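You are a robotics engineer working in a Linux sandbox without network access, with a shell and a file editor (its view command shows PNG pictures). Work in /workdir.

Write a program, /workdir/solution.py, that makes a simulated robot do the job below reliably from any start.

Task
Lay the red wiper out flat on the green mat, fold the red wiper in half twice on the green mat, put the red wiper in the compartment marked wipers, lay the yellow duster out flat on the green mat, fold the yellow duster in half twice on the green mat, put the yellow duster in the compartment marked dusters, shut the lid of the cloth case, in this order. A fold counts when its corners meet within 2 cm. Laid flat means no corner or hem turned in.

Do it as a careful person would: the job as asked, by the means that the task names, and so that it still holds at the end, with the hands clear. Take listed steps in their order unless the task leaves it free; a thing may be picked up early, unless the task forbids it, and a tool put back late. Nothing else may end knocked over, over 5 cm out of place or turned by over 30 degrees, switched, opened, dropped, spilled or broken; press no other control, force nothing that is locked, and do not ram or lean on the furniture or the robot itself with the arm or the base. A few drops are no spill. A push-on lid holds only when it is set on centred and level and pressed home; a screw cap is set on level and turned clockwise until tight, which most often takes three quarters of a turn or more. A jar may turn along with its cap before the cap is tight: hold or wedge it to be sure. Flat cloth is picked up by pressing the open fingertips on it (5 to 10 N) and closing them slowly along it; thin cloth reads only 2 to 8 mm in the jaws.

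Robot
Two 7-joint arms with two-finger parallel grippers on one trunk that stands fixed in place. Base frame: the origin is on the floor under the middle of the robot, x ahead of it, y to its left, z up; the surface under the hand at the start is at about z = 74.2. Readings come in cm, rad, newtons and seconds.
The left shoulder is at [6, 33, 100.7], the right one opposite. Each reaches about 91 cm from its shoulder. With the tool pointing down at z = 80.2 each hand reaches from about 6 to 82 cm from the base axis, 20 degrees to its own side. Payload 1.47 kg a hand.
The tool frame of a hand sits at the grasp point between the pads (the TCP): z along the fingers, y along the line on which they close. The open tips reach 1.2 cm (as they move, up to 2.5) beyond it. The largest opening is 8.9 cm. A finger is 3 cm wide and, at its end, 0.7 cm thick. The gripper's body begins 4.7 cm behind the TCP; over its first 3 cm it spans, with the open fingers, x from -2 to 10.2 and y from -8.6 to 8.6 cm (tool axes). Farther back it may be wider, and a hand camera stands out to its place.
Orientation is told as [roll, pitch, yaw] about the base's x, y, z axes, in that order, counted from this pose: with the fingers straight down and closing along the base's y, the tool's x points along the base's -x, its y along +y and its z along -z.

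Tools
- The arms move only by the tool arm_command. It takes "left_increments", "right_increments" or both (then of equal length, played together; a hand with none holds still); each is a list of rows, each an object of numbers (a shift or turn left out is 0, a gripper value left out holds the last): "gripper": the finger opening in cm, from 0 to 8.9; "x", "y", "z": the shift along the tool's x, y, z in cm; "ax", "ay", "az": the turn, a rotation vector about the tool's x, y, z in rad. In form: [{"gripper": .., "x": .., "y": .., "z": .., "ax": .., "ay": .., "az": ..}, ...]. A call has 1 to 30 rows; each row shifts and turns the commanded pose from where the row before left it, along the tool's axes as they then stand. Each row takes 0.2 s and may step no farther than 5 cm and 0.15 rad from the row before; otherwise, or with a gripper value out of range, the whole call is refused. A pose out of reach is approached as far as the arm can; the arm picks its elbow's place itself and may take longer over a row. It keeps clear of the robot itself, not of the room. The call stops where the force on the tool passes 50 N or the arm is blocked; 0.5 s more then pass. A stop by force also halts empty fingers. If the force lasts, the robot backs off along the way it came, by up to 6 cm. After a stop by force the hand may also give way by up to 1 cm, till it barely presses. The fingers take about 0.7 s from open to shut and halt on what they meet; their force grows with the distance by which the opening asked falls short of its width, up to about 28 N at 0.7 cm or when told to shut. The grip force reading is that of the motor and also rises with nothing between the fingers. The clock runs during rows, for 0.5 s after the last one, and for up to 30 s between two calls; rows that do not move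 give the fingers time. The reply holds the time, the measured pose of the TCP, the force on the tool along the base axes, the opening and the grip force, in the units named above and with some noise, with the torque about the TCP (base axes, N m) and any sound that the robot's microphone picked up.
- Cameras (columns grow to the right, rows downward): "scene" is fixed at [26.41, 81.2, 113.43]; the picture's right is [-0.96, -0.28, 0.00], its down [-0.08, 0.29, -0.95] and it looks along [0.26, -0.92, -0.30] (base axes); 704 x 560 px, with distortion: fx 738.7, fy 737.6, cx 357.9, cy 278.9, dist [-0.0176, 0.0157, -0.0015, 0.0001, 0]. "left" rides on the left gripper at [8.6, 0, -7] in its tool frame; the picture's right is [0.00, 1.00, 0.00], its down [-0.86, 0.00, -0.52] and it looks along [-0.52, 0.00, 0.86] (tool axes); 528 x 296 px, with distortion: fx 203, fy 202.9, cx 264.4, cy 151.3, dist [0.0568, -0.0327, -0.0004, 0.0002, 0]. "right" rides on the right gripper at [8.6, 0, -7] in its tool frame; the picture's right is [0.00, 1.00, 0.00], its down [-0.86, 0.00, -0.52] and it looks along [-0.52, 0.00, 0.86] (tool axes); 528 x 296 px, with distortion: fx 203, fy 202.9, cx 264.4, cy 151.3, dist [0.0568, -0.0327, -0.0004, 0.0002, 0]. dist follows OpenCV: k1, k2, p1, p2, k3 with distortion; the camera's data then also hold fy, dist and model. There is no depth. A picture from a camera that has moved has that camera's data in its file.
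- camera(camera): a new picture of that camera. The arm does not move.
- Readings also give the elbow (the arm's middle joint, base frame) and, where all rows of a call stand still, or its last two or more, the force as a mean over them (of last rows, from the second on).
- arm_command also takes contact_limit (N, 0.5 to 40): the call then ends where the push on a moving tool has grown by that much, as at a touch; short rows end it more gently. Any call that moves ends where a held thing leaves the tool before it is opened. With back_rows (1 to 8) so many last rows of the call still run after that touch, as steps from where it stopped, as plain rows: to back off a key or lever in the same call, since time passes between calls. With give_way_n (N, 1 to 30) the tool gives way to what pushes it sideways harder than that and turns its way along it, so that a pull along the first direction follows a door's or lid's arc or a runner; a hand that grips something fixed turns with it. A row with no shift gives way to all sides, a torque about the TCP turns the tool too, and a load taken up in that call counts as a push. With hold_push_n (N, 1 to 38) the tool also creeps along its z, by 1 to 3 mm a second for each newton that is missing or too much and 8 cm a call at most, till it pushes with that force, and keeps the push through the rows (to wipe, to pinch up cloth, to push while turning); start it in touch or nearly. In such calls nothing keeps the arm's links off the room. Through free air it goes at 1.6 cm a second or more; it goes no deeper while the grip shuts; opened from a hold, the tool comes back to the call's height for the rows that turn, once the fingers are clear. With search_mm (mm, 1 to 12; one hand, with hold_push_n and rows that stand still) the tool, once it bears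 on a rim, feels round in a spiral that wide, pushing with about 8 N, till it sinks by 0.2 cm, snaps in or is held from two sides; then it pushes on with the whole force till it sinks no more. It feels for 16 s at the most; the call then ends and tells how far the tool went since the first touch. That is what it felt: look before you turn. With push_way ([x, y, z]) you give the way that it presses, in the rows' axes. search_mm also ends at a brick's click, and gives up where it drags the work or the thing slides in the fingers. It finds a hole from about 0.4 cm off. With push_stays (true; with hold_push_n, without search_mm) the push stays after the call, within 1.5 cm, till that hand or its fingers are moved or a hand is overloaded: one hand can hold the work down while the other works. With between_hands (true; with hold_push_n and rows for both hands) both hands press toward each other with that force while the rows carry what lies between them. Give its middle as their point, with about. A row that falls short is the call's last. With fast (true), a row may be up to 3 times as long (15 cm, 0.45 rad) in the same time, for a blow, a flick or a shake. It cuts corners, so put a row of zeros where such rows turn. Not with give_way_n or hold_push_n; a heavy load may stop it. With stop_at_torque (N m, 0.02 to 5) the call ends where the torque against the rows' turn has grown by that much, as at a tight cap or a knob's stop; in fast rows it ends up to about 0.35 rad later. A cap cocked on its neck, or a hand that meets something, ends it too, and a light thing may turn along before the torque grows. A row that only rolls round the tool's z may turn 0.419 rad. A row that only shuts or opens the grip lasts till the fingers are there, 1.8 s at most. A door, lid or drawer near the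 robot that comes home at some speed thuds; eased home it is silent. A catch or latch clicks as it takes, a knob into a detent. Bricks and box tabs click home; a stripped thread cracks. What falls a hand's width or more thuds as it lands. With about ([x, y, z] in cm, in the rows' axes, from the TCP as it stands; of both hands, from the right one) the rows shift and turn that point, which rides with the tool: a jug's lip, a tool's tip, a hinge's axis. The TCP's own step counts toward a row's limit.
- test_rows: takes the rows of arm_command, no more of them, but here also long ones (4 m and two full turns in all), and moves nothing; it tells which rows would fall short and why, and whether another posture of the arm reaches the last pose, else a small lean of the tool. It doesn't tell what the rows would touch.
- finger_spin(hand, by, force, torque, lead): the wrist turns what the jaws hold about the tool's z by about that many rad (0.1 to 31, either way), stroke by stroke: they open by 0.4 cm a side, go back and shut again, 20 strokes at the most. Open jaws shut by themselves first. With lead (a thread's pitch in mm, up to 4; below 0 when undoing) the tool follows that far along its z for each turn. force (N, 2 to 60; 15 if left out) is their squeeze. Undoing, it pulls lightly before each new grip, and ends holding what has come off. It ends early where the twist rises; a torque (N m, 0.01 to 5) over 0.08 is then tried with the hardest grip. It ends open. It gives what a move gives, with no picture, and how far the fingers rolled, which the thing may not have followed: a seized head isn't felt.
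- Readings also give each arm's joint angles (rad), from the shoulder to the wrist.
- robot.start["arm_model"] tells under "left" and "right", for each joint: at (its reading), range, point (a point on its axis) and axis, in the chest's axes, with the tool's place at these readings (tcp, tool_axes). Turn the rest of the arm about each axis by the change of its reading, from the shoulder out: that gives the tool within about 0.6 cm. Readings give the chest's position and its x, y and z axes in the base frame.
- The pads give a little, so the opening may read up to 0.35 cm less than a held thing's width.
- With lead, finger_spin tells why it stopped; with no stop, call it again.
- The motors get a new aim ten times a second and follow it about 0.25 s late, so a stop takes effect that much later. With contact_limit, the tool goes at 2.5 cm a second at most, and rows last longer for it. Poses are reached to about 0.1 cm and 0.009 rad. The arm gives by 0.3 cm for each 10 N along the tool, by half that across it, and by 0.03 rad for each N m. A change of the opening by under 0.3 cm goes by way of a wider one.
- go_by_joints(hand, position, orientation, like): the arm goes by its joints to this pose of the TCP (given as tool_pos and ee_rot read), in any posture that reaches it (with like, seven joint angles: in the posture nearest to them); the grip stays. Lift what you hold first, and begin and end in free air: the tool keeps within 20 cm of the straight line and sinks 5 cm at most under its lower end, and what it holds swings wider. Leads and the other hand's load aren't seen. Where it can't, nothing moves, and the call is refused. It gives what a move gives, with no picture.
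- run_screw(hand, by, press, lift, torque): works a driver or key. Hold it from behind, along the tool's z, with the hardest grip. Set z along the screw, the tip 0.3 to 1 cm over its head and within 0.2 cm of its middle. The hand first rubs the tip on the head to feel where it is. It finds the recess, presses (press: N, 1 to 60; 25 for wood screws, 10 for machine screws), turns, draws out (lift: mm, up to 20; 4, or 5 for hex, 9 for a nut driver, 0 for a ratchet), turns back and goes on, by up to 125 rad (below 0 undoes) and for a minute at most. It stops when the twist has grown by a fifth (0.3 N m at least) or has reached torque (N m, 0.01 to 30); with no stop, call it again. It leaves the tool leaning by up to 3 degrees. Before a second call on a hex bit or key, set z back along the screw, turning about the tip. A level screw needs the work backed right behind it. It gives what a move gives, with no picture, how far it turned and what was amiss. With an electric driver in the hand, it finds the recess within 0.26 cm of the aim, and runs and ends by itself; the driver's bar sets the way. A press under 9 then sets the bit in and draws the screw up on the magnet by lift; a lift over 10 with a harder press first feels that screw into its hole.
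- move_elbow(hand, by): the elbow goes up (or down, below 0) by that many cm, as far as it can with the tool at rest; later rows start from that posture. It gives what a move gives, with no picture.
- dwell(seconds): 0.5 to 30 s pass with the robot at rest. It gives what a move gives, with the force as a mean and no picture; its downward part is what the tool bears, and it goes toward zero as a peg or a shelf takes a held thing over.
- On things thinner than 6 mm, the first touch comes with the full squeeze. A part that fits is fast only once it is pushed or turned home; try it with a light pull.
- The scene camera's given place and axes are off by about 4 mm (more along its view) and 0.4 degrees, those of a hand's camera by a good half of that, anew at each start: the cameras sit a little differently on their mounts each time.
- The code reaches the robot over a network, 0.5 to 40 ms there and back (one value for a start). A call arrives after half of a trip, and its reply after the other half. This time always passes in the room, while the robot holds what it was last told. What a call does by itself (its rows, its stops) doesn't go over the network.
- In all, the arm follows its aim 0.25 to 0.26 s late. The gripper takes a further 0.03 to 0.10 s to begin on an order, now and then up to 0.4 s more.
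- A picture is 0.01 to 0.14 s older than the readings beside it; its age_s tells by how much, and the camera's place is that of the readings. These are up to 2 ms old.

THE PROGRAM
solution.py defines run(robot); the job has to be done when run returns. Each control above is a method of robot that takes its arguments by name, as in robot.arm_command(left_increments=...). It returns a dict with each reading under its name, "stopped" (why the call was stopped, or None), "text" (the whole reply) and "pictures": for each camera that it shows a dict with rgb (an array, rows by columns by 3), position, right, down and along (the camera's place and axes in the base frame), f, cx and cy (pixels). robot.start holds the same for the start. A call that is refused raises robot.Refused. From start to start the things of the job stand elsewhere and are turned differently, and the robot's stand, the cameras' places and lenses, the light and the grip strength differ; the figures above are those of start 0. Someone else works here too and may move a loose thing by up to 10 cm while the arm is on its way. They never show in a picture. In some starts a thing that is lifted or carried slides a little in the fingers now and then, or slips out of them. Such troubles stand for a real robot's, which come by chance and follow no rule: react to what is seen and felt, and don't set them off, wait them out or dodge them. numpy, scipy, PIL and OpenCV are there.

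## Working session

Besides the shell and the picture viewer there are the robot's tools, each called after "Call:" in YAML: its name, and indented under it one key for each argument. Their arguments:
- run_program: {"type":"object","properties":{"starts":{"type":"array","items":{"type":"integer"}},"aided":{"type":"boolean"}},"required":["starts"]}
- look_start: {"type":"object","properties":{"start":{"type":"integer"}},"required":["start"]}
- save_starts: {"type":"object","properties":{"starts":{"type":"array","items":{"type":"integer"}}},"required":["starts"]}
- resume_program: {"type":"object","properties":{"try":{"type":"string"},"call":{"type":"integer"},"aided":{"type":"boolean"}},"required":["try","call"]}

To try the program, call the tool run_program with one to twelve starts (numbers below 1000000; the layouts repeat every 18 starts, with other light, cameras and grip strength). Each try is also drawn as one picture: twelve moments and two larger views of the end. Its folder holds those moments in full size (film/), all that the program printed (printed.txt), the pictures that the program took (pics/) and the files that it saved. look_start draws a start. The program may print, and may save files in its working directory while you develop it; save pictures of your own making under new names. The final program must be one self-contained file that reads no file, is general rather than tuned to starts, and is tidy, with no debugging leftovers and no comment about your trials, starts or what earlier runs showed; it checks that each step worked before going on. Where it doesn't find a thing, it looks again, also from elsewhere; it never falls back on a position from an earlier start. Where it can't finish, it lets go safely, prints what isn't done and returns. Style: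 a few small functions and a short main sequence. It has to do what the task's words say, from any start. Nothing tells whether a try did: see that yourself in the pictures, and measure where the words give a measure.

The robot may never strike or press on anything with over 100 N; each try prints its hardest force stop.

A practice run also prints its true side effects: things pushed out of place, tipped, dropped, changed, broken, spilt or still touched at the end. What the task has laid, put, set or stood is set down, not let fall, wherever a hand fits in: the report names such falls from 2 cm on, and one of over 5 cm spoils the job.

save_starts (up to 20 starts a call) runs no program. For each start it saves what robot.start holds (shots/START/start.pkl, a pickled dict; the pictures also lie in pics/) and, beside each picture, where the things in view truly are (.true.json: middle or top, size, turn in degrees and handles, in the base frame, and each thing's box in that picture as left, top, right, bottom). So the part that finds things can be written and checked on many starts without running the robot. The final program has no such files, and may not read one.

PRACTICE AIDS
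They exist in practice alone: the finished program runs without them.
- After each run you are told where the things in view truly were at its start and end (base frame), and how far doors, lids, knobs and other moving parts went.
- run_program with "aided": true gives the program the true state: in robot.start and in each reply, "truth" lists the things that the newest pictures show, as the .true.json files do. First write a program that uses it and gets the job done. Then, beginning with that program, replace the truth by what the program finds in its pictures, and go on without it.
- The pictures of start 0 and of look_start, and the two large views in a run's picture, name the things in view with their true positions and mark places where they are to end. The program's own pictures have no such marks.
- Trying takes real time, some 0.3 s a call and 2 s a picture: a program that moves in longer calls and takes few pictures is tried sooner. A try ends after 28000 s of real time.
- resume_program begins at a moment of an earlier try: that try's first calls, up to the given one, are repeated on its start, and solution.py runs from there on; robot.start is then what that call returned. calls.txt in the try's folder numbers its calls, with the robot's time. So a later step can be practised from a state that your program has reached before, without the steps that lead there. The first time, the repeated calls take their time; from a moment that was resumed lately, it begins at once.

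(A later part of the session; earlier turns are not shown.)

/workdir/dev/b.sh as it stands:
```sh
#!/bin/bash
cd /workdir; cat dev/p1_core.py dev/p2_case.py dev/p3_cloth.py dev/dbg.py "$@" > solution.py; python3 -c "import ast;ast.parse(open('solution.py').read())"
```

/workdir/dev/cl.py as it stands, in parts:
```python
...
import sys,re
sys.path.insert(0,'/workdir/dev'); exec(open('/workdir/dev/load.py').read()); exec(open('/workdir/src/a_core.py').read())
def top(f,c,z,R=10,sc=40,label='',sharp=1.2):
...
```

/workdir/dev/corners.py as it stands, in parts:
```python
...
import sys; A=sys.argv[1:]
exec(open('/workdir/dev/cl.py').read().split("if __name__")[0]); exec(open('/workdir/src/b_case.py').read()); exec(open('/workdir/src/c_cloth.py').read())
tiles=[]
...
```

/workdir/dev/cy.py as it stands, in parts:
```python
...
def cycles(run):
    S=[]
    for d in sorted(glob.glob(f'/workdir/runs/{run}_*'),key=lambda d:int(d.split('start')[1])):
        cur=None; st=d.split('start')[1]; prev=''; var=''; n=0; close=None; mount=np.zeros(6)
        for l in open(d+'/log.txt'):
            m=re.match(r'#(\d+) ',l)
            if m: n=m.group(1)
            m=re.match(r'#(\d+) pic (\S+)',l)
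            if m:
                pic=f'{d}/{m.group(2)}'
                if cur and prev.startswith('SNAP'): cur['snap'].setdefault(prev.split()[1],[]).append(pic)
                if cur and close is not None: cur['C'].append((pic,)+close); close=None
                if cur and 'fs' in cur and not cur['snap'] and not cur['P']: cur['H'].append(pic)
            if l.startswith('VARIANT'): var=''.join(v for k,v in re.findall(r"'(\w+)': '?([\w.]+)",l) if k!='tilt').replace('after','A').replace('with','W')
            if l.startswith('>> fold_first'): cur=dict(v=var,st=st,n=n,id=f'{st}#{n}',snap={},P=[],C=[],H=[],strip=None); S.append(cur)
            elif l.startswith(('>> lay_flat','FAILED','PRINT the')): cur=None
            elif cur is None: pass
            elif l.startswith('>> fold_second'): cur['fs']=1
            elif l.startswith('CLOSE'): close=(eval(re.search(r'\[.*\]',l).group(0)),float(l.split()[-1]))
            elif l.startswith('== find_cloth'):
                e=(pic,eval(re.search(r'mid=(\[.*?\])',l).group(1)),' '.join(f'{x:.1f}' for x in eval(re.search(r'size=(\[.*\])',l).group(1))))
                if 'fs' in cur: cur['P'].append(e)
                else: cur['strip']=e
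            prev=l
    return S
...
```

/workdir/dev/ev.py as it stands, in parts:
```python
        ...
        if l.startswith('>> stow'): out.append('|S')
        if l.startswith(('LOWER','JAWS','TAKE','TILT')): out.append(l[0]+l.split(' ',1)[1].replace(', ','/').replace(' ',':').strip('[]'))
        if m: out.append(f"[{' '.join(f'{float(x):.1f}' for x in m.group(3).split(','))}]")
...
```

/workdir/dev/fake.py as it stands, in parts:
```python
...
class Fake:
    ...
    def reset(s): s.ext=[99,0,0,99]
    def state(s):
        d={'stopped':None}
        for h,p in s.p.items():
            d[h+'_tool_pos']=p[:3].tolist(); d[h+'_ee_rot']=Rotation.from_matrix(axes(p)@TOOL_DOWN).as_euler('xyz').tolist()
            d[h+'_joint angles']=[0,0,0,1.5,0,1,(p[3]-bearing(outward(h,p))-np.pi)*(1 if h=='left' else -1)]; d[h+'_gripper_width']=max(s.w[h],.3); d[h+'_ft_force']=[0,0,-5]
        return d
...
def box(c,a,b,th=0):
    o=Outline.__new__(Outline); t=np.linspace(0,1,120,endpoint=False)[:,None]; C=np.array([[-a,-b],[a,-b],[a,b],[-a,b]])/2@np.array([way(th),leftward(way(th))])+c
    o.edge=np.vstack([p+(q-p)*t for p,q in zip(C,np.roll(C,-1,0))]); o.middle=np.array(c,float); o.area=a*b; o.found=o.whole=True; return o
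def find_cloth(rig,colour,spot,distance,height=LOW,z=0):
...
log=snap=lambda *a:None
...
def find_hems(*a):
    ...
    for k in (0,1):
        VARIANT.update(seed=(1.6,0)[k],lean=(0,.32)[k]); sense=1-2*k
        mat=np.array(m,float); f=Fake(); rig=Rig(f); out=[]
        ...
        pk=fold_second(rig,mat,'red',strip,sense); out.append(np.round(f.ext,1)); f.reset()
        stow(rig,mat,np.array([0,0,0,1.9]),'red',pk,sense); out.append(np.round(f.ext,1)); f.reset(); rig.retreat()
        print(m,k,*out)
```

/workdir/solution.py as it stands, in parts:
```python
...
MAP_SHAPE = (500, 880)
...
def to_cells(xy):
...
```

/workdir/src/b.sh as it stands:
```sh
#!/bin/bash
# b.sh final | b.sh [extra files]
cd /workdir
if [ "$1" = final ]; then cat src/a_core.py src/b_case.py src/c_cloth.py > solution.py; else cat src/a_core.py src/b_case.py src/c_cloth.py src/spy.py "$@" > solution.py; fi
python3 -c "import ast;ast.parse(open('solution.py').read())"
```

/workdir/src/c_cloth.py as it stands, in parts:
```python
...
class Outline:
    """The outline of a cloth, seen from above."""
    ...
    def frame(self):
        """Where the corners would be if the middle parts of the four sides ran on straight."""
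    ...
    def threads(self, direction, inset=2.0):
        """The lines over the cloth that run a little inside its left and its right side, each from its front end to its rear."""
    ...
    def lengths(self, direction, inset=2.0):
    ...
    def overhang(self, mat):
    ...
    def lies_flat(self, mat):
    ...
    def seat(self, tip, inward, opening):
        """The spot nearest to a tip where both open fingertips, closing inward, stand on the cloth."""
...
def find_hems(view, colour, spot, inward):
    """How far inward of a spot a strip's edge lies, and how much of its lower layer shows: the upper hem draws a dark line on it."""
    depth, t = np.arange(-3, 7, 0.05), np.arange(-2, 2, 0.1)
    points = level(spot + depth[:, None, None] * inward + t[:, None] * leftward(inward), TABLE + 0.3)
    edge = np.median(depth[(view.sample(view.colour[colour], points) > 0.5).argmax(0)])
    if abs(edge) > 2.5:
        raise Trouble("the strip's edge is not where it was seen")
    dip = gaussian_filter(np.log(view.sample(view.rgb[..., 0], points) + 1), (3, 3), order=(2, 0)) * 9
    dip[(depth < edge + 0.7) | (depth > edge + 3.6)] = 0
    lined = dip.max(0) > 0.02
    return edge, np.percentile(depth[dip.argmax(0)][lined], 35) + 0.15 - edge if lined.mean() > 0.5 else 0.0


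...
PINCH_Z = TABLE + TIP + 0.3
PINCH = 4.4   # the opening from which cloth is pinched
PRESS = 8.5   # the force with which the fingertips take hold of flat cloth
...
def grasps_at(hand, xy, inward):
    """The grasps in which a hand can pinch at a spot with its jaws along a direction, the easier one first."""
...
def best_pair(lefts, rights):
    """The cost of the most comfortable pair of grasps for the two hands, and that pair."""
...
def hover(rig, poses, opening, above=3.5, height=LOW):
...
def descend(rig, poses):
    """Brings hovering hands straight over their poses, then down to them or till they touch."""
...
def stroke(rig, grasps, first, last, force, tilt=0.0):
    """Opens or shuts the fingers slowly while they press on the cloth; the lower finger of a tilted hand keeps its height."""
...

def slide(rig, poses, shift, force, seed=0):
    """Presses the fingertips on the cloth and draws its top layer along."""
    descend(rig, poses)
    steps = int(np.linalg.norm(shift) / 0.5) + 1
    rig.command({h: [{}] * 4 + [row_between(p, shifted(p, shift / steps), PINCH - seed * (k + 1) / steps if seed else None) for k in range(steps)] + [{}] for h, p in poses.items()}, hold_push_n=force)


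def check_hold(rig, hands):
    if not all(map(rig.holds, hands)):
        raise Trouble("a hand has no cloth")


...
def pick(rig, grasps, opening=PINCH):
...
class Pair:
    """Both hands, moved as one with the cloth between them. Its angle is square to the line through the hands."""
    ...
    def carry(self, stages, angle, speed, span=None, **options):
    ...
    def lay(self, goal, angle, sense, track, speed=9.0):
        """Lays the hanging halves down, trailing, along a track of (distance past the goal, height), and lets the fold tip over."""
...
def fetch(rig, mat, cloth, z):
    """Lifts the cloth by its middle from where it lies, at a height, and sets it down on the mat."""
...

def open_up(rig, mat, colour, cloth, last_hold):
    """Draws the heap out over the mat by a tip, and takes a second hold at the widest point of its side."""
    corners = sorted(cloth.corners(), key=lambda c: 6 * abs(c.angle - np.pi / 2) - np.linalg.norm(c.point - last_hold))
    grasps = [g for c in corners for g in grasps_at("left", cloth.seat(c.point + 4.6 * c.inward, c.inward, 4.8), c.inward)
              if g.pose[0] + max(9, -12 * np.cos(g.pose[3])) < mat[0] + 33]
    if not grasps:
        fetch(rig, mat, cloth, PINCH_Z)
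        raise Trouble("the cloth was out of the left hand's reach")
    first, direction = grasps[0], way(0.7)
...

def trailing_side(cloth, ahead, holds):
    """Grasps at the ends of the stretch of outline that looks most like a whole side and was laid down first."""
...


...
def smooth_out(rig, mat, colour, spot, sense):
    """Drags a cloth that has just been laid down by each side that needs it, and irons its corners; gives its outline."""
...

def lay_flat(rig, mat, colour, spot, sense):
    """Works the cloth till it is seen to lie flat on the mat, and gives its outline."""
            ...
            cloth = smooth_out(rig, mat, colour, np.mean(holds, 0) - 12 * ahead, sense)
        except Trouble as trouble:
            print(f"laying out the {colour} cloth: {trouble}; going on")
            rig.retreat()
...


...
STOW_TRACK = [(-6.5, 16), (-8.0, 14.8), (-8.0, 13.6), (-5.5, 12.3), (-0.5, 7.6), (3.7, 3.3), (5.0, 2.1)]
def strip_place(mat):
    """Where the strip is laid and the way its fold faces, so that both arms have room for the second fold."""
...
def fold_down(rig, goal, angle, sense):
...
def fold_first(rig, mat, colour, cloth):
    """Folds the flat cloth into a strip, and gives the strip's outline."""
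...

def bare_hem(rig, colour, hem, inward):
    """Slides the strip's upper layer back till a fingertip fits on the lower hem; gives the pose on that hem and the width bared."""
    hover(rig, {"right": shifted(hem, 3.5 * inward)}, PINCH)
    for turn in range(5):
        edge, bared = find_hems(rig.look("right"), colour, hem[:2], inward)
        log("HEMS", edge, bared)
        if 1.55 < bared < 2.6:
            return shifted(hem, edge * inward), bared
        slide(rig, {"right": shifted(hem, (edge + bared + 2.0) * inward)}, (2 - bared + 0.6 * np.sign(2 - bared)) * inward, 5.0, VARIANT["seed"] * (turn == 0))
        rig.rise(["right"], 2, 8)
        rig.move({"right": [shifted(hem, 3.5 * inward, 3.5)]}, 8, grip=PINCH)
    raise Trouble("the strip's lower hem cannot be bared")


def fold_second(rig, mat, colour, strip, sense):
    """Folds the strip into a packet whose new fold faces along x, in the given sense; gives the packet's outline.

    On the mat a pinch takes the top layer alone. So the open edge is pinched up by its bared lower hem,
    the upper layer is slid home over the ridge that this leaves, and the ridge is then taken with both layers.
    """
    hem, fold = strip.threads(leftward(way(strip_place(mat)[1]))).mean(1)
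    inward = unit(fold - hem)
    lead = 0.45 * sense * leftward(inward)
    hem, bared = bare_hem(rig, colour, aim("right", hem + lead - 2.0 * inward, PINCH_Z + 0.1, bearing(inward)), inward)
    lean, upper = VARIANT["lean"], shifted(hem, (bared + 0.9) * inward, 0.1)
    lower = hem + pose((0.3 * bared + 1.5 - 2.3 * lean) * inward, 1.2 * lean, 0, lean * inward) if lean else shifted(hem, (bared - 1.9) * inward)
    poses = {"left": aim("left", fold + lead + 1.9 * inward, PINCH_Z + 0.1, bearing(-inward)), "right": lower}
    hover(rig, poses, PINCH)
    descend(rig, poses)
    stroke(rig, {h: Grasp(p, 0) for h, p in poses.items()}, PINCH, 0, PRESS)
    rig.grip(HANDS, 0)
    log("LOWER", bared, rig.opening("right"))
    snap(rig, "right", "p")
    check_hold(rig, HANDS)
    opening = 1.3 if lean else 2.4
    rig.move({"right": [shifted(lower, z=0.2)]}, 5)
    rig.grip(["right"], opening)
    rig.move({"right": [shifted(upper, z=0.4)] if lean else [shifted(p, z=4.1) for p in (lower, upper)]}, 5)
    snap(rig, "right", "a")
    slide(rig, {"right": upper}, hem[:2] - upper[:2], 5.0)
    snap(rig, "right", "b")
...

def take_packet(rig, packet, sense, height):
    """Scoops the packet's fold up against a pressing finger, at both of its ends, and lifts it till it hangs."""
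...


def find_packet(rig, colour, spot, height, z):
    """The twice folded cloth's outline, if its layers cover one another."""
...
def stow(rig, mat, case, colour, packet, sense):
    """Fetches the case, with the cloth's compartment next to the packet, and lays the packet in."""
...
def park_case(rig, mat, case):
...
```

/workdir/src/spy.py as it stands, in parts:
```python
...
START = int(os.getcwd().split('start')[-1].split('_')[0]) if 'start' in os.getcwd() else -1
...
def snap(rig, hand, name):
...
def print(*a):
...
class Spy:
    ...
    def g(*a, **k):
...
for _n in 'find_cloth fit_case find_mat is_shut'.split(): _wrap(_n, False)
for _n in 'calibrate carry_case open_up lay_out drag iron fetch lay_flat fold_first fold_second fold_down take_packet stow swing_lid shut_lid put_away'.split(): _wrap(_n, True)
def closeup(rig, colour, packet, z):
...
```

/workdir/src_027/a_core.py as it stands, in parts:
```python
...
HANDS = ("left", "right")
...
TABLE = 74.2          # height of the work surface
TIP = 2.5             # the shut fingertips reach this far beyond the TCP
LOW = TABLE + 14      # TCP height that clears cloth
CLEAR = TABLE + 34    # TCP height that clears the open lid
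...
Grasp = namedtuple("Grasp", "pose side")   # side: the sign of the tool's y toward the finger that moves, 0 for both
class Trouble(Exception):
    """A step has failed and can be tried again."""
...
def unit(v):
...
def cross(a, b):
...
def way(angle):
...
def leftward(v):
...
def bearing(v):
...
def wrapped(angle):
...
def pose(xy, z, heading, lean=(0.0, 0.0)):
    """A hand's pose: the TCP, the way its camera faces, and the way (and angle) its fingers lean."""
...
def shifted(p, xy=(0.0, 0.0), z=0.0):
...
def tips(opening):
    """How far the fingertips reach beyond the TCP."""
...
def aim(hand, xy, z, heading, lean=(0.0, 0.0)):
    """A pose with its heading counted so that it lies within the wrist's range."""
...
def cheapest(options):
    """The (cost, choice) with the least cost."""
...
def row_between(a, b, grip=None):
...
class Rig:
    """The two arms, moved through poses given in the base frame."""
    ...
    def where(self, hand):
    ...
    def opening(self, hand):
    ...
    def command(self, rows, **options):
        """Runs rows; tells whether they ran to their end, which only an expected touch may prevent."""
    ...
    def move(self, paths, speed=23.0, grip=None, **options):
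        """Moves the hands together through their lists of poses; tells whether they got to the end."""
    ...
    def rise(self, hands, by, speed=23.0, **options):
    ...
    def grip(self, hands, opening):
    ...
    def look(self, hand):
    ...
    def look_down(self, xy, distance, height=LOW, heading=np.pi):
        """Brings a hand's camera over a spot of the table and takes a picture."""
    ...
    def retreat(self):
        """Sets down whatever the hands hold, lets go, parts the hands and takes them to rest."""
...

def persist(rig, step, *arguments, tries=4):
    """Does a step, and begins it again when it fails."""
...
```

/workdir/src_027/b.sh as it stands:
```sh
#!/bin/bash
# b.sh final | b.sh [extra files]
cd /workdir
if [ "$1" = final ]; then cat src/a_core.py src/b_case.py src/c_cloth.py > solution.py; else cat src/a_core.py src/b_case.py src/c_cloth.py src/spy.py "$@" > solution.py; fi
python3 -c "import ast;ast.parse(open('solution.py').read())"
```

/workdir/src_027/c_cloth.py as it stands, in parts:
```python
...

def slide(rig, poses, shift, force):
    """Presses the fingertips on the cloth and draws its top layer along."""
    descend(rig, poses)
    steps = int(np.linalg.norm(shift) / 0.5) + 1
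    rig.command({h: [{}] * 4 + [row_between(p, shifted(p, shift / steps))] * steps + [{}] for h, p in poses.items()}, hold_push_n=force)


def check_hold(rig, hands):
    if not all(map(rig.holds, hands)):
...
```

View /workdir/dev/m1.png

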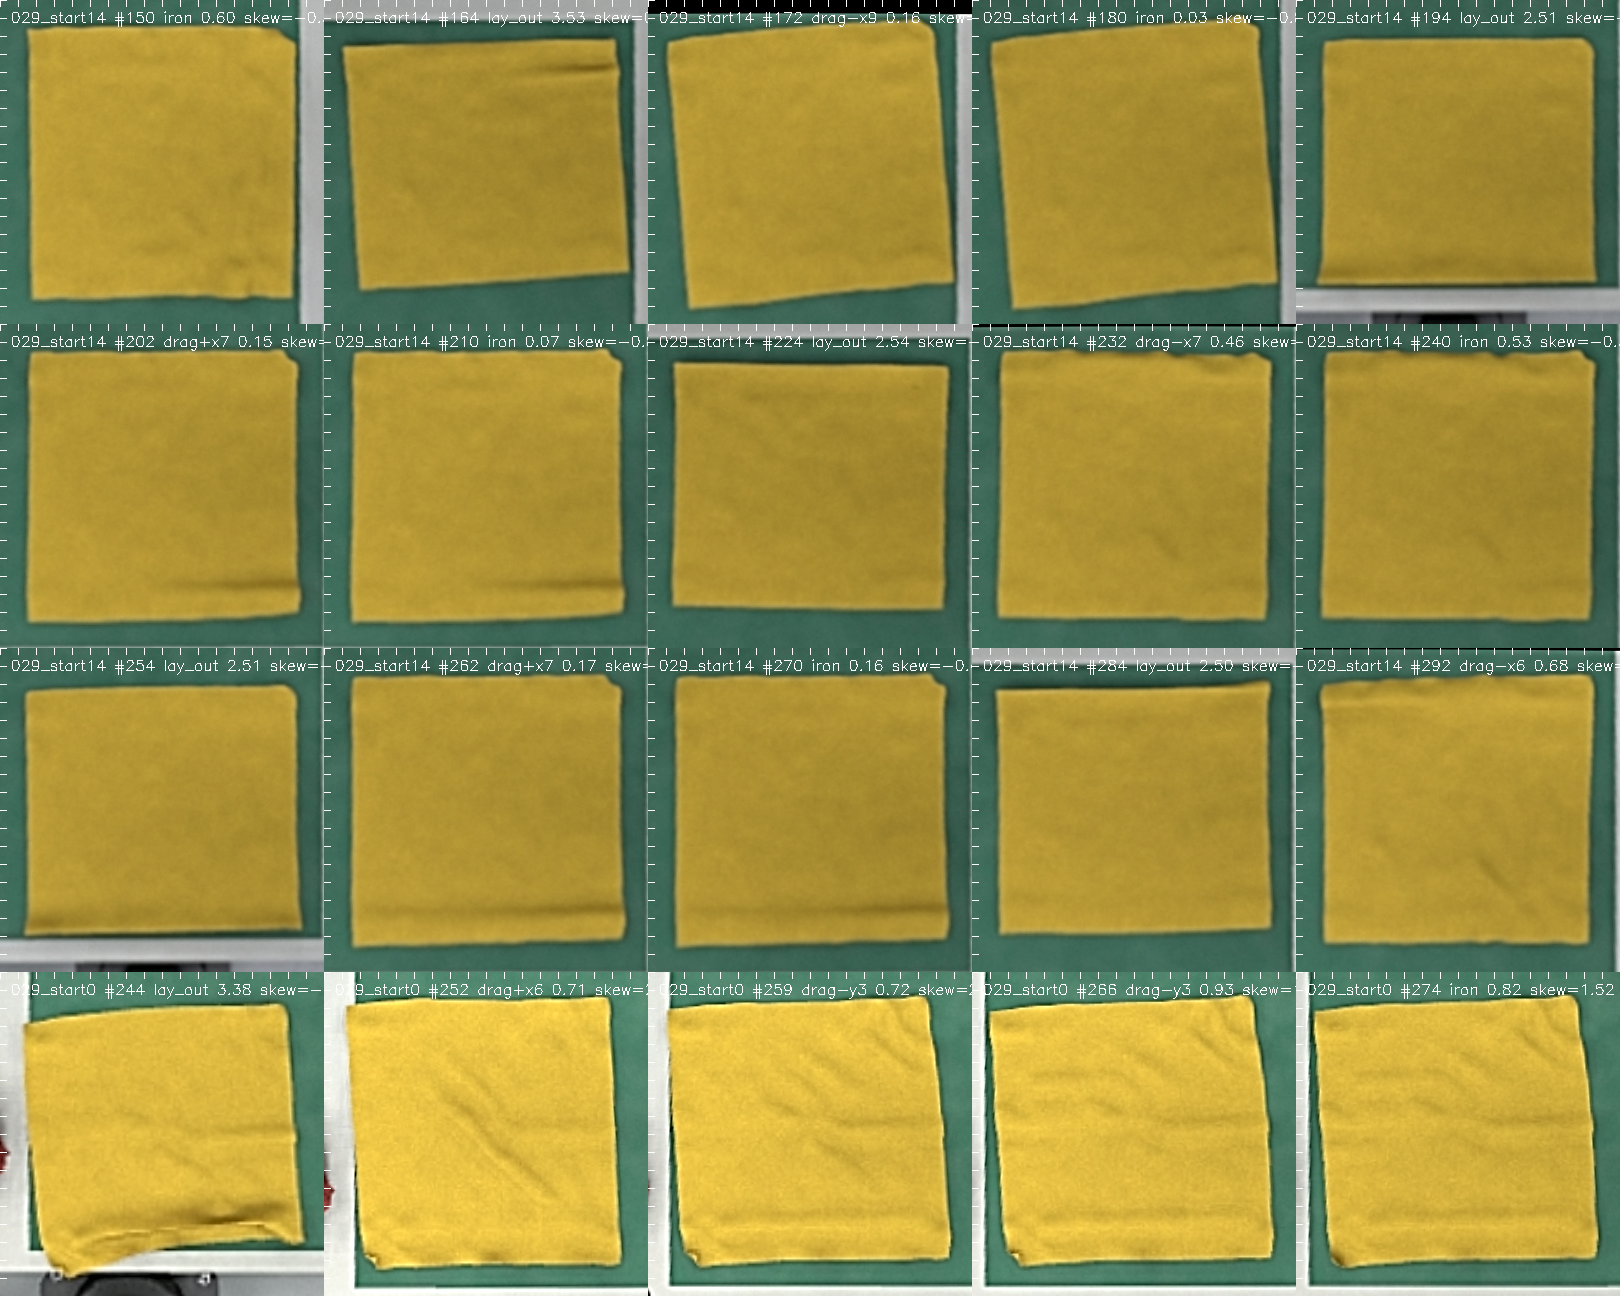

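View /workdir/dev/m.png

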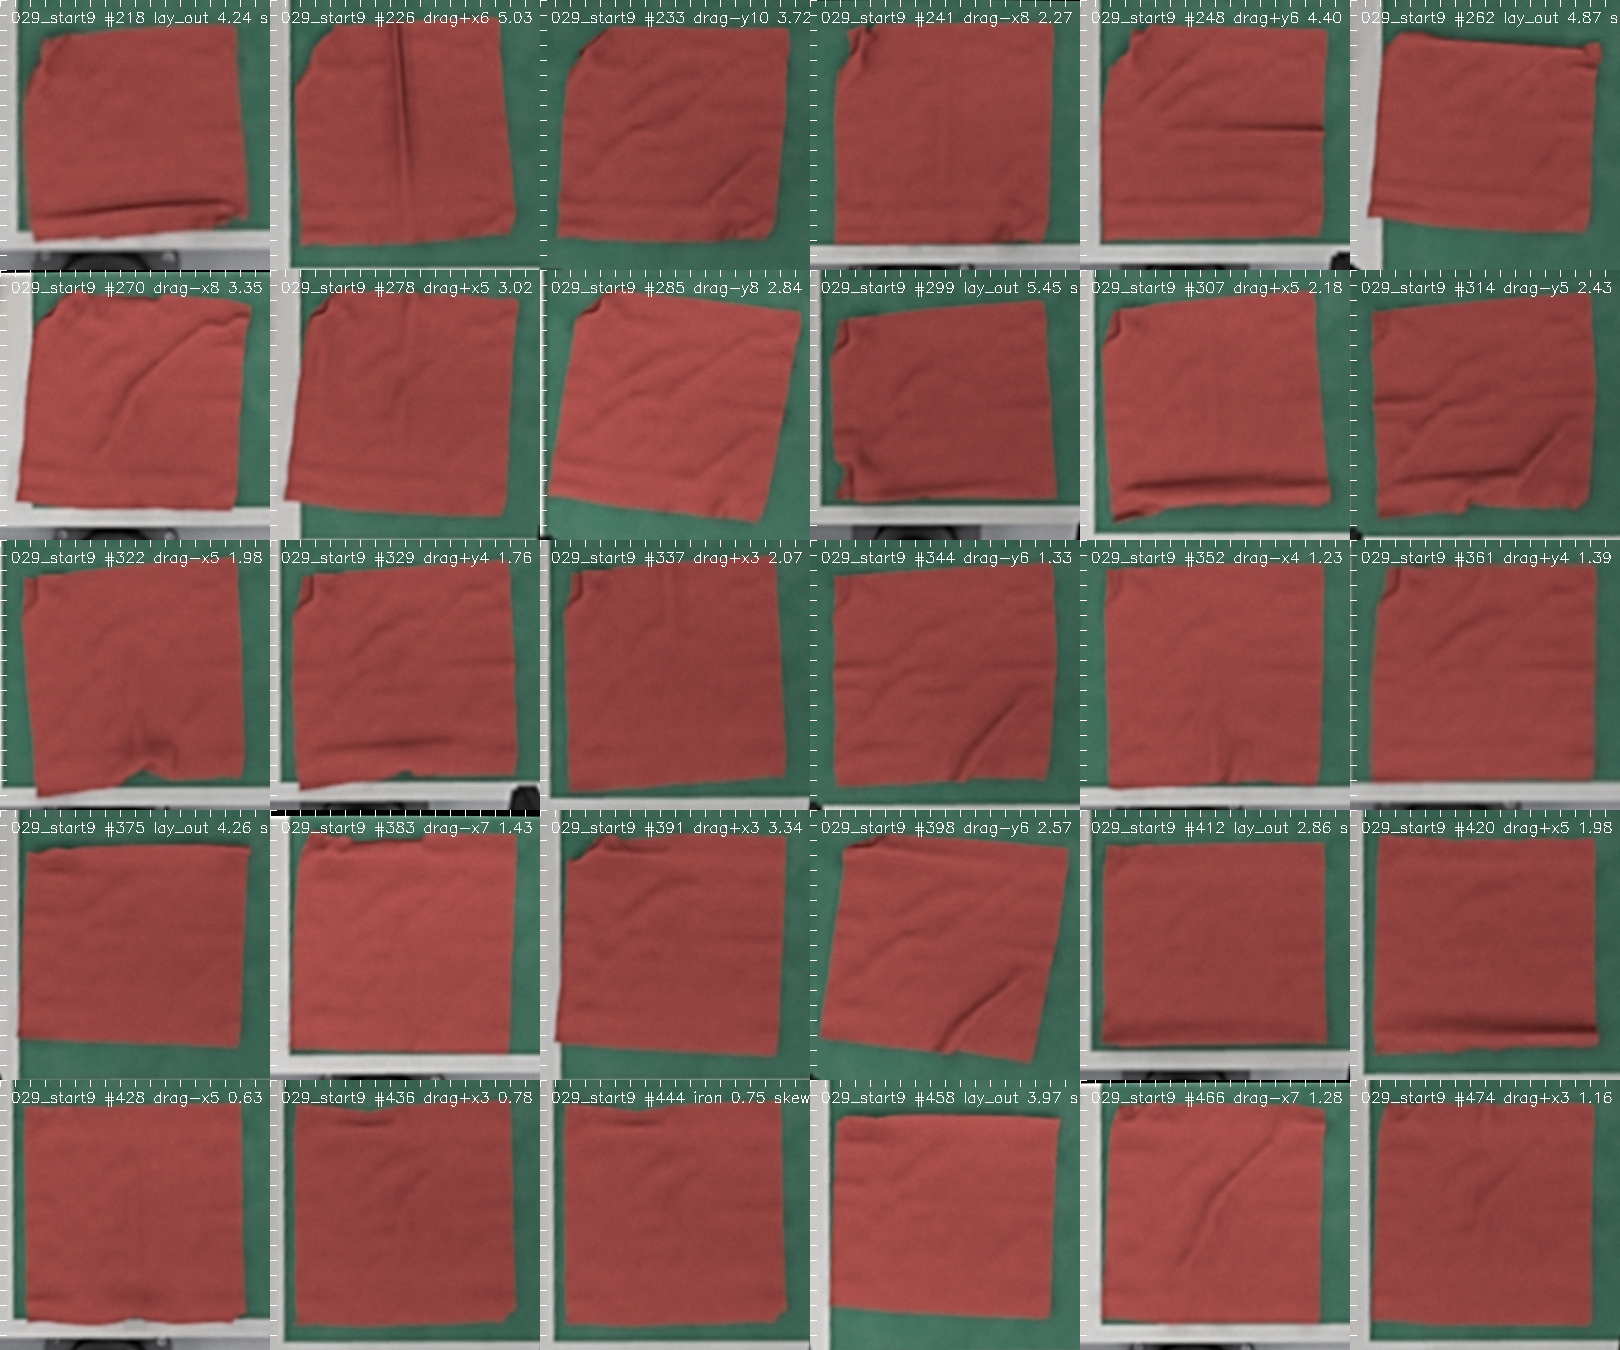

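```bash
cd /workdir; for r in 024 025 027 028 029; do echo -n "$r: "; for d in $(ls -d runs/${r}_start* | sort -t t -k3 -n); do c=$(grep -c ">> carry_case" $d/log.txt); s=$(grep -cE "PRINT (move_case|carry).*(held thing left|not come up)" $d/log.txt); echo -n "${d##*start}:$s/$c "; done; echo; done; for r in 028 027; do grep -A9 -m1 ">> carry_case" runs/${r}_start10/log.txt | sed 's/l:.*r:/r:/' | cut -c1-170; done; grep -A8 -m1 ">> carry_case" runs/029_start10/log.txt | sed 's/l:.*r:/r:/' | cut -c1-170; head -20 runs/029_start10/calls.txt | cut -c1-200
```

```text
024: 1:0/3 3:0/2 4:0/4 5:0/3 6:0/2 8:0/3 9:3/7 10:0/2 12:0/2 13:0/3 16:0/3 17:0/4 
025: 0:0/1 1:0/1 2:0/1 5:0/1 7:0/1 9:0/1 10:1/2 11:0/1 12:1/2 14:0/1 15:0/1 16:0/1 
027: 0:2/3 1:0/2 2:0/2 3:0/2 4:0/2 7:0/2 8:0/1 9:1/3 10:0/2 13:0/3 14:0/3 15:0/2 
028: 0:2/5 1:0/1 2:0/2 3:0/1 4:0/1 7:0/2 8:0/2 9:0/2 10:0/2 13:0/1 14:1/1 15:0/1 
029: 0:1/3 1:0/1 2:0/2 3:0/1 4:0/1 7:0/2 8:0/1 9:0/1 10:3/4 13:0/1 14:0/2 15:0/1 
>> carry_case
#12 t=32.9 real=33  r:[52.39,-8.45,104.31] f=[-0.6,0.2,-0.3] w=2.75 q=[-0.2,0.2,0.8,1.6,-0.2,1.4,-3.0] ez=129 
#13 t=34.4 real=35  r:[52.38,-8.46,84.67] f=[0.4,0.7,-0.5] w=2.75 q=[-0.2,0.4,0.7,2.0,-0.4,0.9,-2.9] ez=126 
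#14 pic pics/018_right.png [52.38, -8.46, 84.67, 6.79, -0.0, -0.01] 2.75
#15 t=37.7 real=39  r:[52.47,-8.29,78.56] f=[-0.1,0.0,0.1] w=2.75 q=[-0.1,0.5,0.6,2.0,-0.5,0.7,-2.8] ez=123 
#16 t=38.8 real=40  r:[52.57,-8.72,78.49] f=[1.6,-4.9,-0.5] w=0.34 q=[-0.1,0.5,0.6,2.0,-0.5,0.7,-2.8] ez=124 
#17 t=39.9 real=42  r:[52.37,-8.34,80.52] f=[1.4,-0.1,-11.6] w=0.28 q=[-0.1,0.5,0.7,2.0,-0.4,0.8,-2.9] ez=125 
#18 t=46.4 real=49  r:[52.24,-50.45,80.54] f=[-0.1,0.5,-10.7] w=0.28 q=[-0.7,0.3,0.3,2.1,-0.1,0.7,-1.8] ez=126 
#19 t=47.1 real=51  r:[52.01,-52.71,80.53] f=[0.5,1.0,-10.5] w=0.28 q=[-0.7,0.3,0.3,2.1,-0.1,0.7,-1.9] ez=127 
#20 t=48.6 real=53  r:[51.86,-52.97,78.29] f=[-1.4,-0.1,-5.2] w=0.28 q=[-0.7,0.4,0.3,2.1,-0.2,0.7,-1.8] ez=126 
>> carry_case
#12 t=32.8 real=28  r:[52.32,-8.5,104.24] f=[0.6,0.0,0.0] w=2.78 q=[-0.2,0.2,0.8,1.6,-0.2,1.4,-3.0] ez=129 
#13 t=34.5 real=30  r:[52.27,-8.48,84.64] f=[-0.1,0.5,0.4] w=2.78 q=[-0.2,0.4,0.7,2.0,-0.4,0.9,-2.9] ez=126 
#14 pic pics/018_right.png [52.27, -8.48, 84.64, 6.79, -0.0, -0.0] 2.78
#15 t=37.8 real=33  r:[52.43,-8.35,78.5] f=[-0.5,0.1,-0.1] w=2.78 q=[-0.1,0.5,0.6,2.0,-0.5,0.7,-2.8] ez=123 
#16 t=38.9 real=34  r:[52.6,-8.68,78.46] f=[1.6,-4.7,0.8] w=0.27 q=[-0.1,0.5,0.6,2.0,-0.5,0.7,-2.8] ez=123 
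#17 t=40.5 real=36  r:[52.51,-8.35,80.54] f=[-0.6,0.5,-10.9] w=0.27 q=[-0.1,0.5,0.7,2.0,-0.4,0.8,-2.9] ez=124 
#18 t=47.2 real=42  r:[52.2,-50.43,80.74] f=[-0.4,1.2,-9.7] w=0.27 q=[-0.7,0.3,0.3,2.1,-0.2,0.7,-1.8] ez=127 
#19 t=48.0 real=43  r:[51.85,-52.74,80.64] f=[-0.1,0.8,-10.2] w=0.27 q=[-0.7,0.3,0.3,2.1,-0.1,0.7,-1.9] ez=127 
#20 t=49.5 real=45  r:[51.89,-52.8,78.29] f=[-0.5,0.8,-4.3] w=0.27 q=[-0.7,0.4,0.3,2.1,-0.2,0.6,-1.9] ez=126 
>> carry_case
#12 t=33.1 real=36  r:[52.37,-8.44,104.29] f=[-0.7,0.2,-0.4] w=2.75 q=[-0.2,0.2,0.8,1.6,-0.2,1.4,-3.0] ez=129 
#13 t=34.6 real=38  r:[52.53,-8.42,84.65] f=[0.5,0.8,-0.3] w=2.75 q=[-0.2,0.4,0.7,2.0,-0.3,0.9,-2.9] ez=126 
#14 pic pics/018_right.png [52.53, -8.42, 84.65, 6.78, -0.0, 0.0] 2.75
#15 t=37.9 real=42  r:[52.34,-8.41,78.45] f=[-0.1,0.0,0.1] w=2.75 q=[-0.1,0.5,0.6,2.0,-0.5,0.7,-2.8] ez=124 
#16 t=39.0 real=43  r:[52.51,-8.74,78.43] f=[0.8,-4.6,-0.5] w=0.3 q=[-0.1,0.5,0.6,2.0,-0.5,0.7,-2.8] ez=124 
#17 t=39.9 real=45  r:[52.24,-8.29,80.51] f=[0.0,1.1,0.2] w=0.3 q=[-0.1,0.5,0.6,2.0,-0.4,0.8,-2.9] ez=124 
PRINT move_case: the case has not come up with the hand; trying again
#18 t=41.0 real=46  r:[52.25,-8.3,80.51] f=[-1.5,1.9,1.7] w=0.3 q=[-0.1,0.5,0.6,2.0,-0.4,0.8,-2.9] ez=125 stopped in row 1 (right hand): the force on the tool changed by 
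1 0.7 s arm_command
2 2.0 s arm_command
3 7.4 s arm_command
4 9.5 s go_by_joints
5 14.8 s arm_command
6 18.4 s arm_command
7 18.7 s camera
8 21.2 s arm_command
9 21.5 s camera
10 25.1 s arm_command
11 25.4 s camera
12 33.1 s arm_command
13 34.6 s arm_command
14 35.0 s camera
15 37.9 s arm_command
16 39.0 s arm_command
17 39.9 s arm_command
18 41.0 s arm_command
19 42.0 s arm_command
20 44.1 s arm_command
```

```bash
cd /workdir; cp -r src src_029
python3 - <<'EOF'
p='/workdir/src/c_cloth.py'; s=open(p).read()
def rep(a,b):
    global s
    assert s.count(a)==1,(s.count(a),a); s=s.replace(a,b)
def between(a,b,new):
    global s
    i=s.index(a); j=s.index(b,i); s=s[:i]+new+s[j:]
between('def slide(','def check_hold','''def slide(rig, poses, shift, force):
    """Presses the fingertips on the cloth and draws its top layer along."""
    descend(rig, poses)
    steps = int(np.linalg.norm(shift) / 0.5) + 1
    rig.command({h: [{}] * 4 + [row_between(p, shifted(p, shift / steps))] * steps + [{}] for h, p in poses.items()}, hold_push_n=force)


''')
rep('dip[(depth < edge + 0.7) |','dip[(depth < edge + 0.4) |')
between('def open_up(','def trailing_side','''def draw_out(rig, mat, cloth, last_hold):
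    """Draws the heap out over the mat by a tip, which the left hand keeps; gives its grasp and the way it went."""
    corners = sorted(cloth.corners(), key=lambda c: 6 * abs(c.angle - np.pi / 2) - np.linalg.norm(c.point - last_hold))
    grasps = [g for c in corners for g in grasps_at("left", cloth.seat(c.point + 4.6 * c.inward, c.inward, 4.8), c.inward)
              if g.pose[0] + max(9, -12 * np.cos(g.pose[3])) < mat[0] + 33]
    if not grasps:
        fetch(rig, mat, cloth, PINCH_Z)
        raise Trouble("the cloth was out of the left hand's reach")
    first, direction = grasps[0], way(0.7)
    end = np.array([64.5, np.clip(mat[1] + 15, 9, 14)])
    last_hold[:] = first.pose[:2]
    pick(rig, {"left": first}, 4.8)
    last_hold[:] = end
    heading = bearing(direction) + np.pi / 2
    track = [pose(end - 38 * s * direction, TABLE + TIP + 1.5 + 38.5 * s, heading) for s in (1, 0.75, 0.5, 0.25, 0)]
    rig.move({"left": [shifted(rig.where("left"), z=22)] + track}, 20, grip=0)
    return first, direction


def peel(rig, packet, sense):
    """Carries a packet's top tip over both folds with the left hand, which bares the next tip; gives its grasp and the way it went."""
    tip, direction = min(packet.frame(), key=lambda p: p @ [sense, 1]), way(np.pi / 2 - 0.6 * sense)
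    for first in grasps_at("left", packet.seat(tip + 1.7 * Y, sense * X, PINCH), sense * X)[:1]:
        pick(rig, {"left": first})
        rig.move({"left": [first.pose + pose(23 * s * direction, z, -0.6 * sense * s) for s, z in ((0.3, 8), (0.7, 8), (1, 4))]}, 15, grip=0)
        return first, direction
    raise Trouble("the packet was out of the left hand's reach")


def second_hold(rig, colour, first, direction):
    """Takes the drawn-out cloth in the right hand too, at the corner that lies farthest to the side; gives both grasps."""
    check_hold(rig, ["left"])
    first, options = Grasp(rig.where("left"), first.side), []
    end = first.pose[:2]
    kite = Outline(rig.look_down(end - 20 * direction + [4, -10], 46), colour, TABLE + 0.3)
    for corner in kite.corners(widest=2.8) if kite.found else []:
        apart, inward = np.linalg.norm(corner.point - end), kite.inward(corner.point, end)
        cost, pair = best_pair([first], grasps_at("right", kite.seat(corner.point, inward, PINCH), inward))
        if apart > 19 and pair:
            cost += abs(apart - 25) / 4 + 2 * abs(corner.angle - np.pi / 2) - abs(cross(direction, corner.point - end)) / 3
            options.append((cost, pair))
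    if not options:
        raise Trouble("the cloth offers no second hold")
    pair = cheapest(options)[1]
    pick(rig, {"right": pair["right"]})
    return pair


''')
between('def lay_flat(','        except Trouble as trouble:\n            print(f"laying','''def lay_flat(rig, mat, colour, spot, fold_sense):
    """Works the cloth till it is seen to lie flat on the mat, and gives its outline."""
    cloth = find_cloth(rig, colour, spot, 52, CLEAR)
    ahead, holds, last_hold = way(strip_place(mat)[1]), [], cloth.middle + 20
    for attempt in range(36):
        if cloth.lies_flat(mat):
            return cloth
        try:
            spread = cloth.area > (700 if attempt % 6 == 5 else 380 if attempt else 310) and cloth.overhang(mat) < 12
            grasps, sense = trailing_side(cloth, ahead, holds) if spread else None, 1
            if grasps:
                pick(rig, grasps)
                left, right = (g.pose[:2] for g in grasps.values())
                sense = -1 if cross(left - right, cloth.middle - right) < 0 else 1
            elif attempt == 0 and cloth.overhang(mat) < 4:
                grasps = second_hold(rig, colour, *peel(rig, cloth, fold_sense))
            else:
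                grasps = second_hold(rig, colour, *draw_out(rig, mat, cloth, last_hold))
            holds, ahead = lay_out(rig, mat, grasps, sense), sense * X
            cloth = smooth_out(rig, mat, colour, np.mean(holds, 0) - 12 * ahead, sense)
''')
between('def bare_hem(','def take_packet','''def bare_hem(rig, colour, hem, inward):
    """Slides the strip's upper layer back till a finger's corner fits on the lower hem; gives the pose on that hem and the width bared."""
    hover(rig, {"right": shifted(hem, 3.5 * inward)}, PINCH)
    BARED = VARIANT["bared"]
    for _ in range(6):
        edge, bared = find_hems(rig.look("right"), colour, hem[:2], inward)
        log("HEMS", edge, bared)
        if abs(bared - BARED) < 0.3:
            return shifted(hem, edge * inward), bared
        slide(rig, {"right": shifted(hem, (edge + bared + 2.0) * inward)}, (BARED - bared + 0.45 * np.sign(BARED - bared)) * inward, 5.0)
        rig.rise(["right"], 2, 8)
        rig.move({"right": [shifted(hem, 3.5 * inward, 3.5)]}, 8)
    raise Trouble("the strip's lower hem cannot be bared")


def fold_second(rig, mat, colour, strip, sense):
    """Folds the strip into a packet whose new fold faces along x, in the given sense; gives the packet's outline.

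    On the mat a pinch takes the top layer alone. So the open edge is pinched with leaning fingers whose corners
    press on the bared lower hem: its ridge rises between them with the upper layer on it.
    """
    hem, fold = strip.threads(leftward(way(strip_place(mat)[1]))).mean(1)
    inward = unit(fold - hem)
    lead = 0.35 * sense * leftward(inward)
    hem, bared = bare_hem(rig, colour, aim("right", hem + lead - 2.0 * inward, PINCH_Z + 0.1, bearing(inward)), inward)
    LEAN = VARIANT["lean"]
    back, drop = 1.5 * way(LEAN) + tips(PINCH) * leftward(way(LEAN))   # the finger's low corner, from the TCP
    poses = {"left": aim("left", fold + lead + 1.9 * inward, PINCH_Z + 0.1, bearing(-inward)),
             "right": pose(hem[:2] + (0.4 * bared - 0.1 + back) * inward, TABLE + 0.35 + drop, hem[3], LEAN * inward)}
    hover(rig, poses, PINCH)
    descend(rig, poses)
    snap(rig, "right", "o")
    stroke(rig, {h: Grasp(p, 0) for h, p in poses.items()}, PINCH, 0, PRESS)
    rig.grip(HANDS, 0)
    log("LOWER", bared, rig.opening("right"))
    snap(rig, "right", "p")
    check_hold(rig, HANDS)
    here = shifted(rig.where("right"), z=0.3)
    if VARIANT["name"] == "P":
        rig.move({"right": [here]}, 5)
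        rig.command({"right": [{"gripper": rig.opening("right") + 0.03}, {}, {}]})
        log("GRIP", rig.opening("right"), rig.state["right_grip_force"])
        rig.move({"right": [shifted(here, -(bared + 0.1) * inward)]}, 1.5, contact_limit=6)
        log("GRIP", rig.opening("right"), rig.state["right_grip_force"])
        snap(rig, "right", "b")
        rig.grip(["right"], 0)
    if VARIANT["name"] == "H":
        rig.move({"right": [here]}, 5)
        rig.grip(["right"], 1.3)
        upper = shifted(here, (0.6 * bared + 0.6) * inward)
        rig.move({"right": [shifted(upper, z=0.2)]}, 5)
        slide(rig, {"right": upper}, -(bared + 0.35) * inward, 5.0)
        snap(rig, "right", "b")
        stroke(rig, {"right": Grasp(here, 0)}, 1.3, 0, 5.0)
        rig.grip(["right"], 0)
    rig.rise(HANDS, 2.5, 5, grip=0)
    log("JAWS", [rig.opening(h) for h in HANDS])
    snap(rig, "right", "d"); snap(rig, "left", "m")
    check_hold(rig, HANDS)
    spot = np.clip([47.5, 10.0], mat - 11.5, mat + 11.5)
    fold_down(rig, spot, 0.0, sense)
    return find_packet(rig, colour, spot, LOW, TABLE + 0.6)


''')
open(p,'w').write(s)
p='/workdir/src/a_core.py'; s=open(p).read()
rep('def persist(rig, step, *arguments, tries=4):','def persist(rig, step, *arguments, tries=10):')
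open(p,'w').write(s)
p='/workdir/src/spy.py'; s=open(p).read()
rep('carry_case open_up lay_out','carry_case draw_out peel lay_out')
open(p,'w').write(s)
p='/workdir/dev/fake.py'; s=open(p).read()
rep("VARIANT.update(seed=(1.6,0)[k],lean=(0,.32)[k])","VARIANT.update(name='PH'[k],bared=1.9,lean=(0.35,.45)[k])")
rep("d[h+'_ft_force']=[0,0,-5]","d[h+'_ft_force']=[0,0,-5]; d[h+'_grip_force']=0")
rep("        stow(rig,mat,","        rig.retreat(); peel(rig,pk,sense); out.append(np.round(f.ext,1)); f.reset(); rig.retreat()\n        stow(rig,mat,")
open(p,'w').write(s)
EOF
cat > dev/x8.py <<'EOF'

VARIANT = {}
class Late(Exception): pass
_lay_out = lay_out
def lay_out(rig, *a):
    if time.time() - rig.robot.t0 > 3150: raise Late()
    return _lay_out(rig, *a)
KINDS = [("Z", 0.85, 0.45), ("P", 1.15, 0.35), ("Y", 1.05, 0.35), ("H", 1.15, 0.35)]
def experiment(robot):
    rig = Rig(robot)
    rig.retreat()
    mat, home = persist(rig, survey)
    case = home.copy()
    colour, sense = (("red", 1), ("yellow", -1))[START % 2]
    park_case(rig, mat, case)
    persist(rig, calibrate, mat)
    i = ORDER.index(START)
    spot, k = mat + [0.0, 38.0], i
    with suppress(Late):
        while time.time() - rig.robot.t0 < 3100:
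            try:
                cloth = lay_flat(rig, mat, colour, spot, sense)
                spot = mat
                VARIANT.update(zip(("name", "bared", "lean"), KINDS[k % len(KINDS)])); log('VARIANT', VARIANT)
                strip = fold_first(rig, mat, colour, cloth)
                k += 1
                packet = fold_second(rig, mat, colour, strip, sense)
                if np.abs(np.array([packet.lengths(X), packet.lengths(Y)]) - 15).max() < 1.0:
                    if 2850 < time.time() - rig.robot.t0 < 3150:
                        return stow(rig, mat, case, colour, packet, sense)
                    place = np.clip([47.5, 10.0], mat - 11.5, mat + 11.5)
                    take_packet(rig, packet, sense, LOW)
                    pair = Pair(rig)
                    pair.carry([(place - sense * 5 * X, 19.5)], 0.0, 8)
                    pair.lay(place, 0.0, sense, [(a, b - 0.4) for a, b in STOW_TRACK], 7)
                    packet = find_packet(rig, colour, place, LOW, TABLE + 0.6)
            except Trouble as e:
                log('FAILED', e); rig.retreat()
                if abs(wrapped(case[2] + np.pi / 2)) > 0.3: return
ORDER = [0, 1, 2, 3, 4, 7, 8, 9, 10, 13, 14, 15]
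EOF
python3 dev/fake.py
```

```text
Traceback (most recent call last):
  File "/workdir/dev/fake.py", line 52, in <module>
    rig.retreat(); peel(rig,pk,sense); out.append(np.round(f.ext,1)); f.reset(); rig.retreat()
                   ~~~~^^^^^^^^^^^^^^
  File "<string>", line 886, in peel
  File "<string>", line 705, in seat
  File "<string>", line 698, in covers
AttributeError: 'Outline' object has no attribute 'cover'. Did you mean: 'covers'?
```

```bash
cd /workdir; python3 - <<'EOF'
p='/workdir/dev/fake.py'; s=open(p).read()
s=s.replace("o.found=o.whole=True; return o","o.found=o.whole=True; o.cover=cv2.fillPoly(np.zeros(MAP_SHAPE,np.uint8),[np.int32(to_cells(o.edge)[:,::-1]+.5)],1)>0; return o")
open(p,'w').write(s)
p='/workdir/dev/ev.py'; s=open(p).read()
s=s.replace("'LOWER','JAWS','TAKE','TILT'","'LOWER','JAWS','TAKE','TILT','GRIP'").replace("if k!='tilt'","if k=='name'")
open(p,'w').write(s)
p='/workdir/dev/cy.py'; s=open(p).read()
s=s.replace("if k!='tilt'","if k=='name'")
open(p,'w').write(s)
EOF
python3 dev/fake.py; src/b.sh dev/x8.py; python3 -m pyflakes solution.py 2>/dev/null | head
```

```text
(58.8, -14) 0 [41.9 62.3  2.1  7.5] [28.8 59.5  2.9  6.4] [35.5 51.5  1.6 32.8] [27.3 62.1  2.8  3.3]
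(58.8, -14) 1 [41.9 62.3  2.1  7.5] [28.9 59.9  2.9  6.1] [32.6 55.5  1.  32.7] [22.5 59.7  2.8  3.3]
(43.8, 11) 0 [27.3 62.3  2.4  7.3] [30.3 55.4  2.9  6.4] [38.7 53.5  1.8 25.4] [32.4 62.4  2.6  3.3]
(43.8, 11) 1 [27.3 62.3  2.4  7.3] [30.4 52.5  2.9  6.1] [27.2 53.5  1.2 25.4] [25.5 52.4  2.7  3.3]
(43.8, -14) 0 [36.  59.5  2.1  6.9] [26.7 59.5  2.9  6.4] [35.5 51.5  1.6 32.8] [27.1 61.9  2.8  3.3]
(43.8, -14) 1 [36.  59.5  2.1  6.9] [26.6 54.9  2.8  6.1] [32.6 55.5  1.  32.7] [22.2 59.5  2.8  3.3]
(48.8, -4) 0 [34.8 62.1  2.3  7.5] [31.4 56.1  2.9  6.4] [39.2 51.8  1.7 27.9] [31.2 62.1  2.7  3.3]
(48.8, -4) 1 [34.8 62.1  2.3  7.5] [31.5 51.5  2.9  6.1] [28.  51.8  1.1 27.9] [24.5 52.8  2.7  3.3]
(53.8, 1) 0 [35.5 62.   2.3  7.5] [30.3 55.4  2.9  6.4] [38.7 53.5  1.8 25.4] [32.4 62.4  2.6  3.3]
(53.8, 1) 1 [35.5 62.   2.3  7.5] [30.4 52.5  2.9  6.1] [27.2 53.5  1.2 25.4] [25.5 52.4  2.7  3.3]
```

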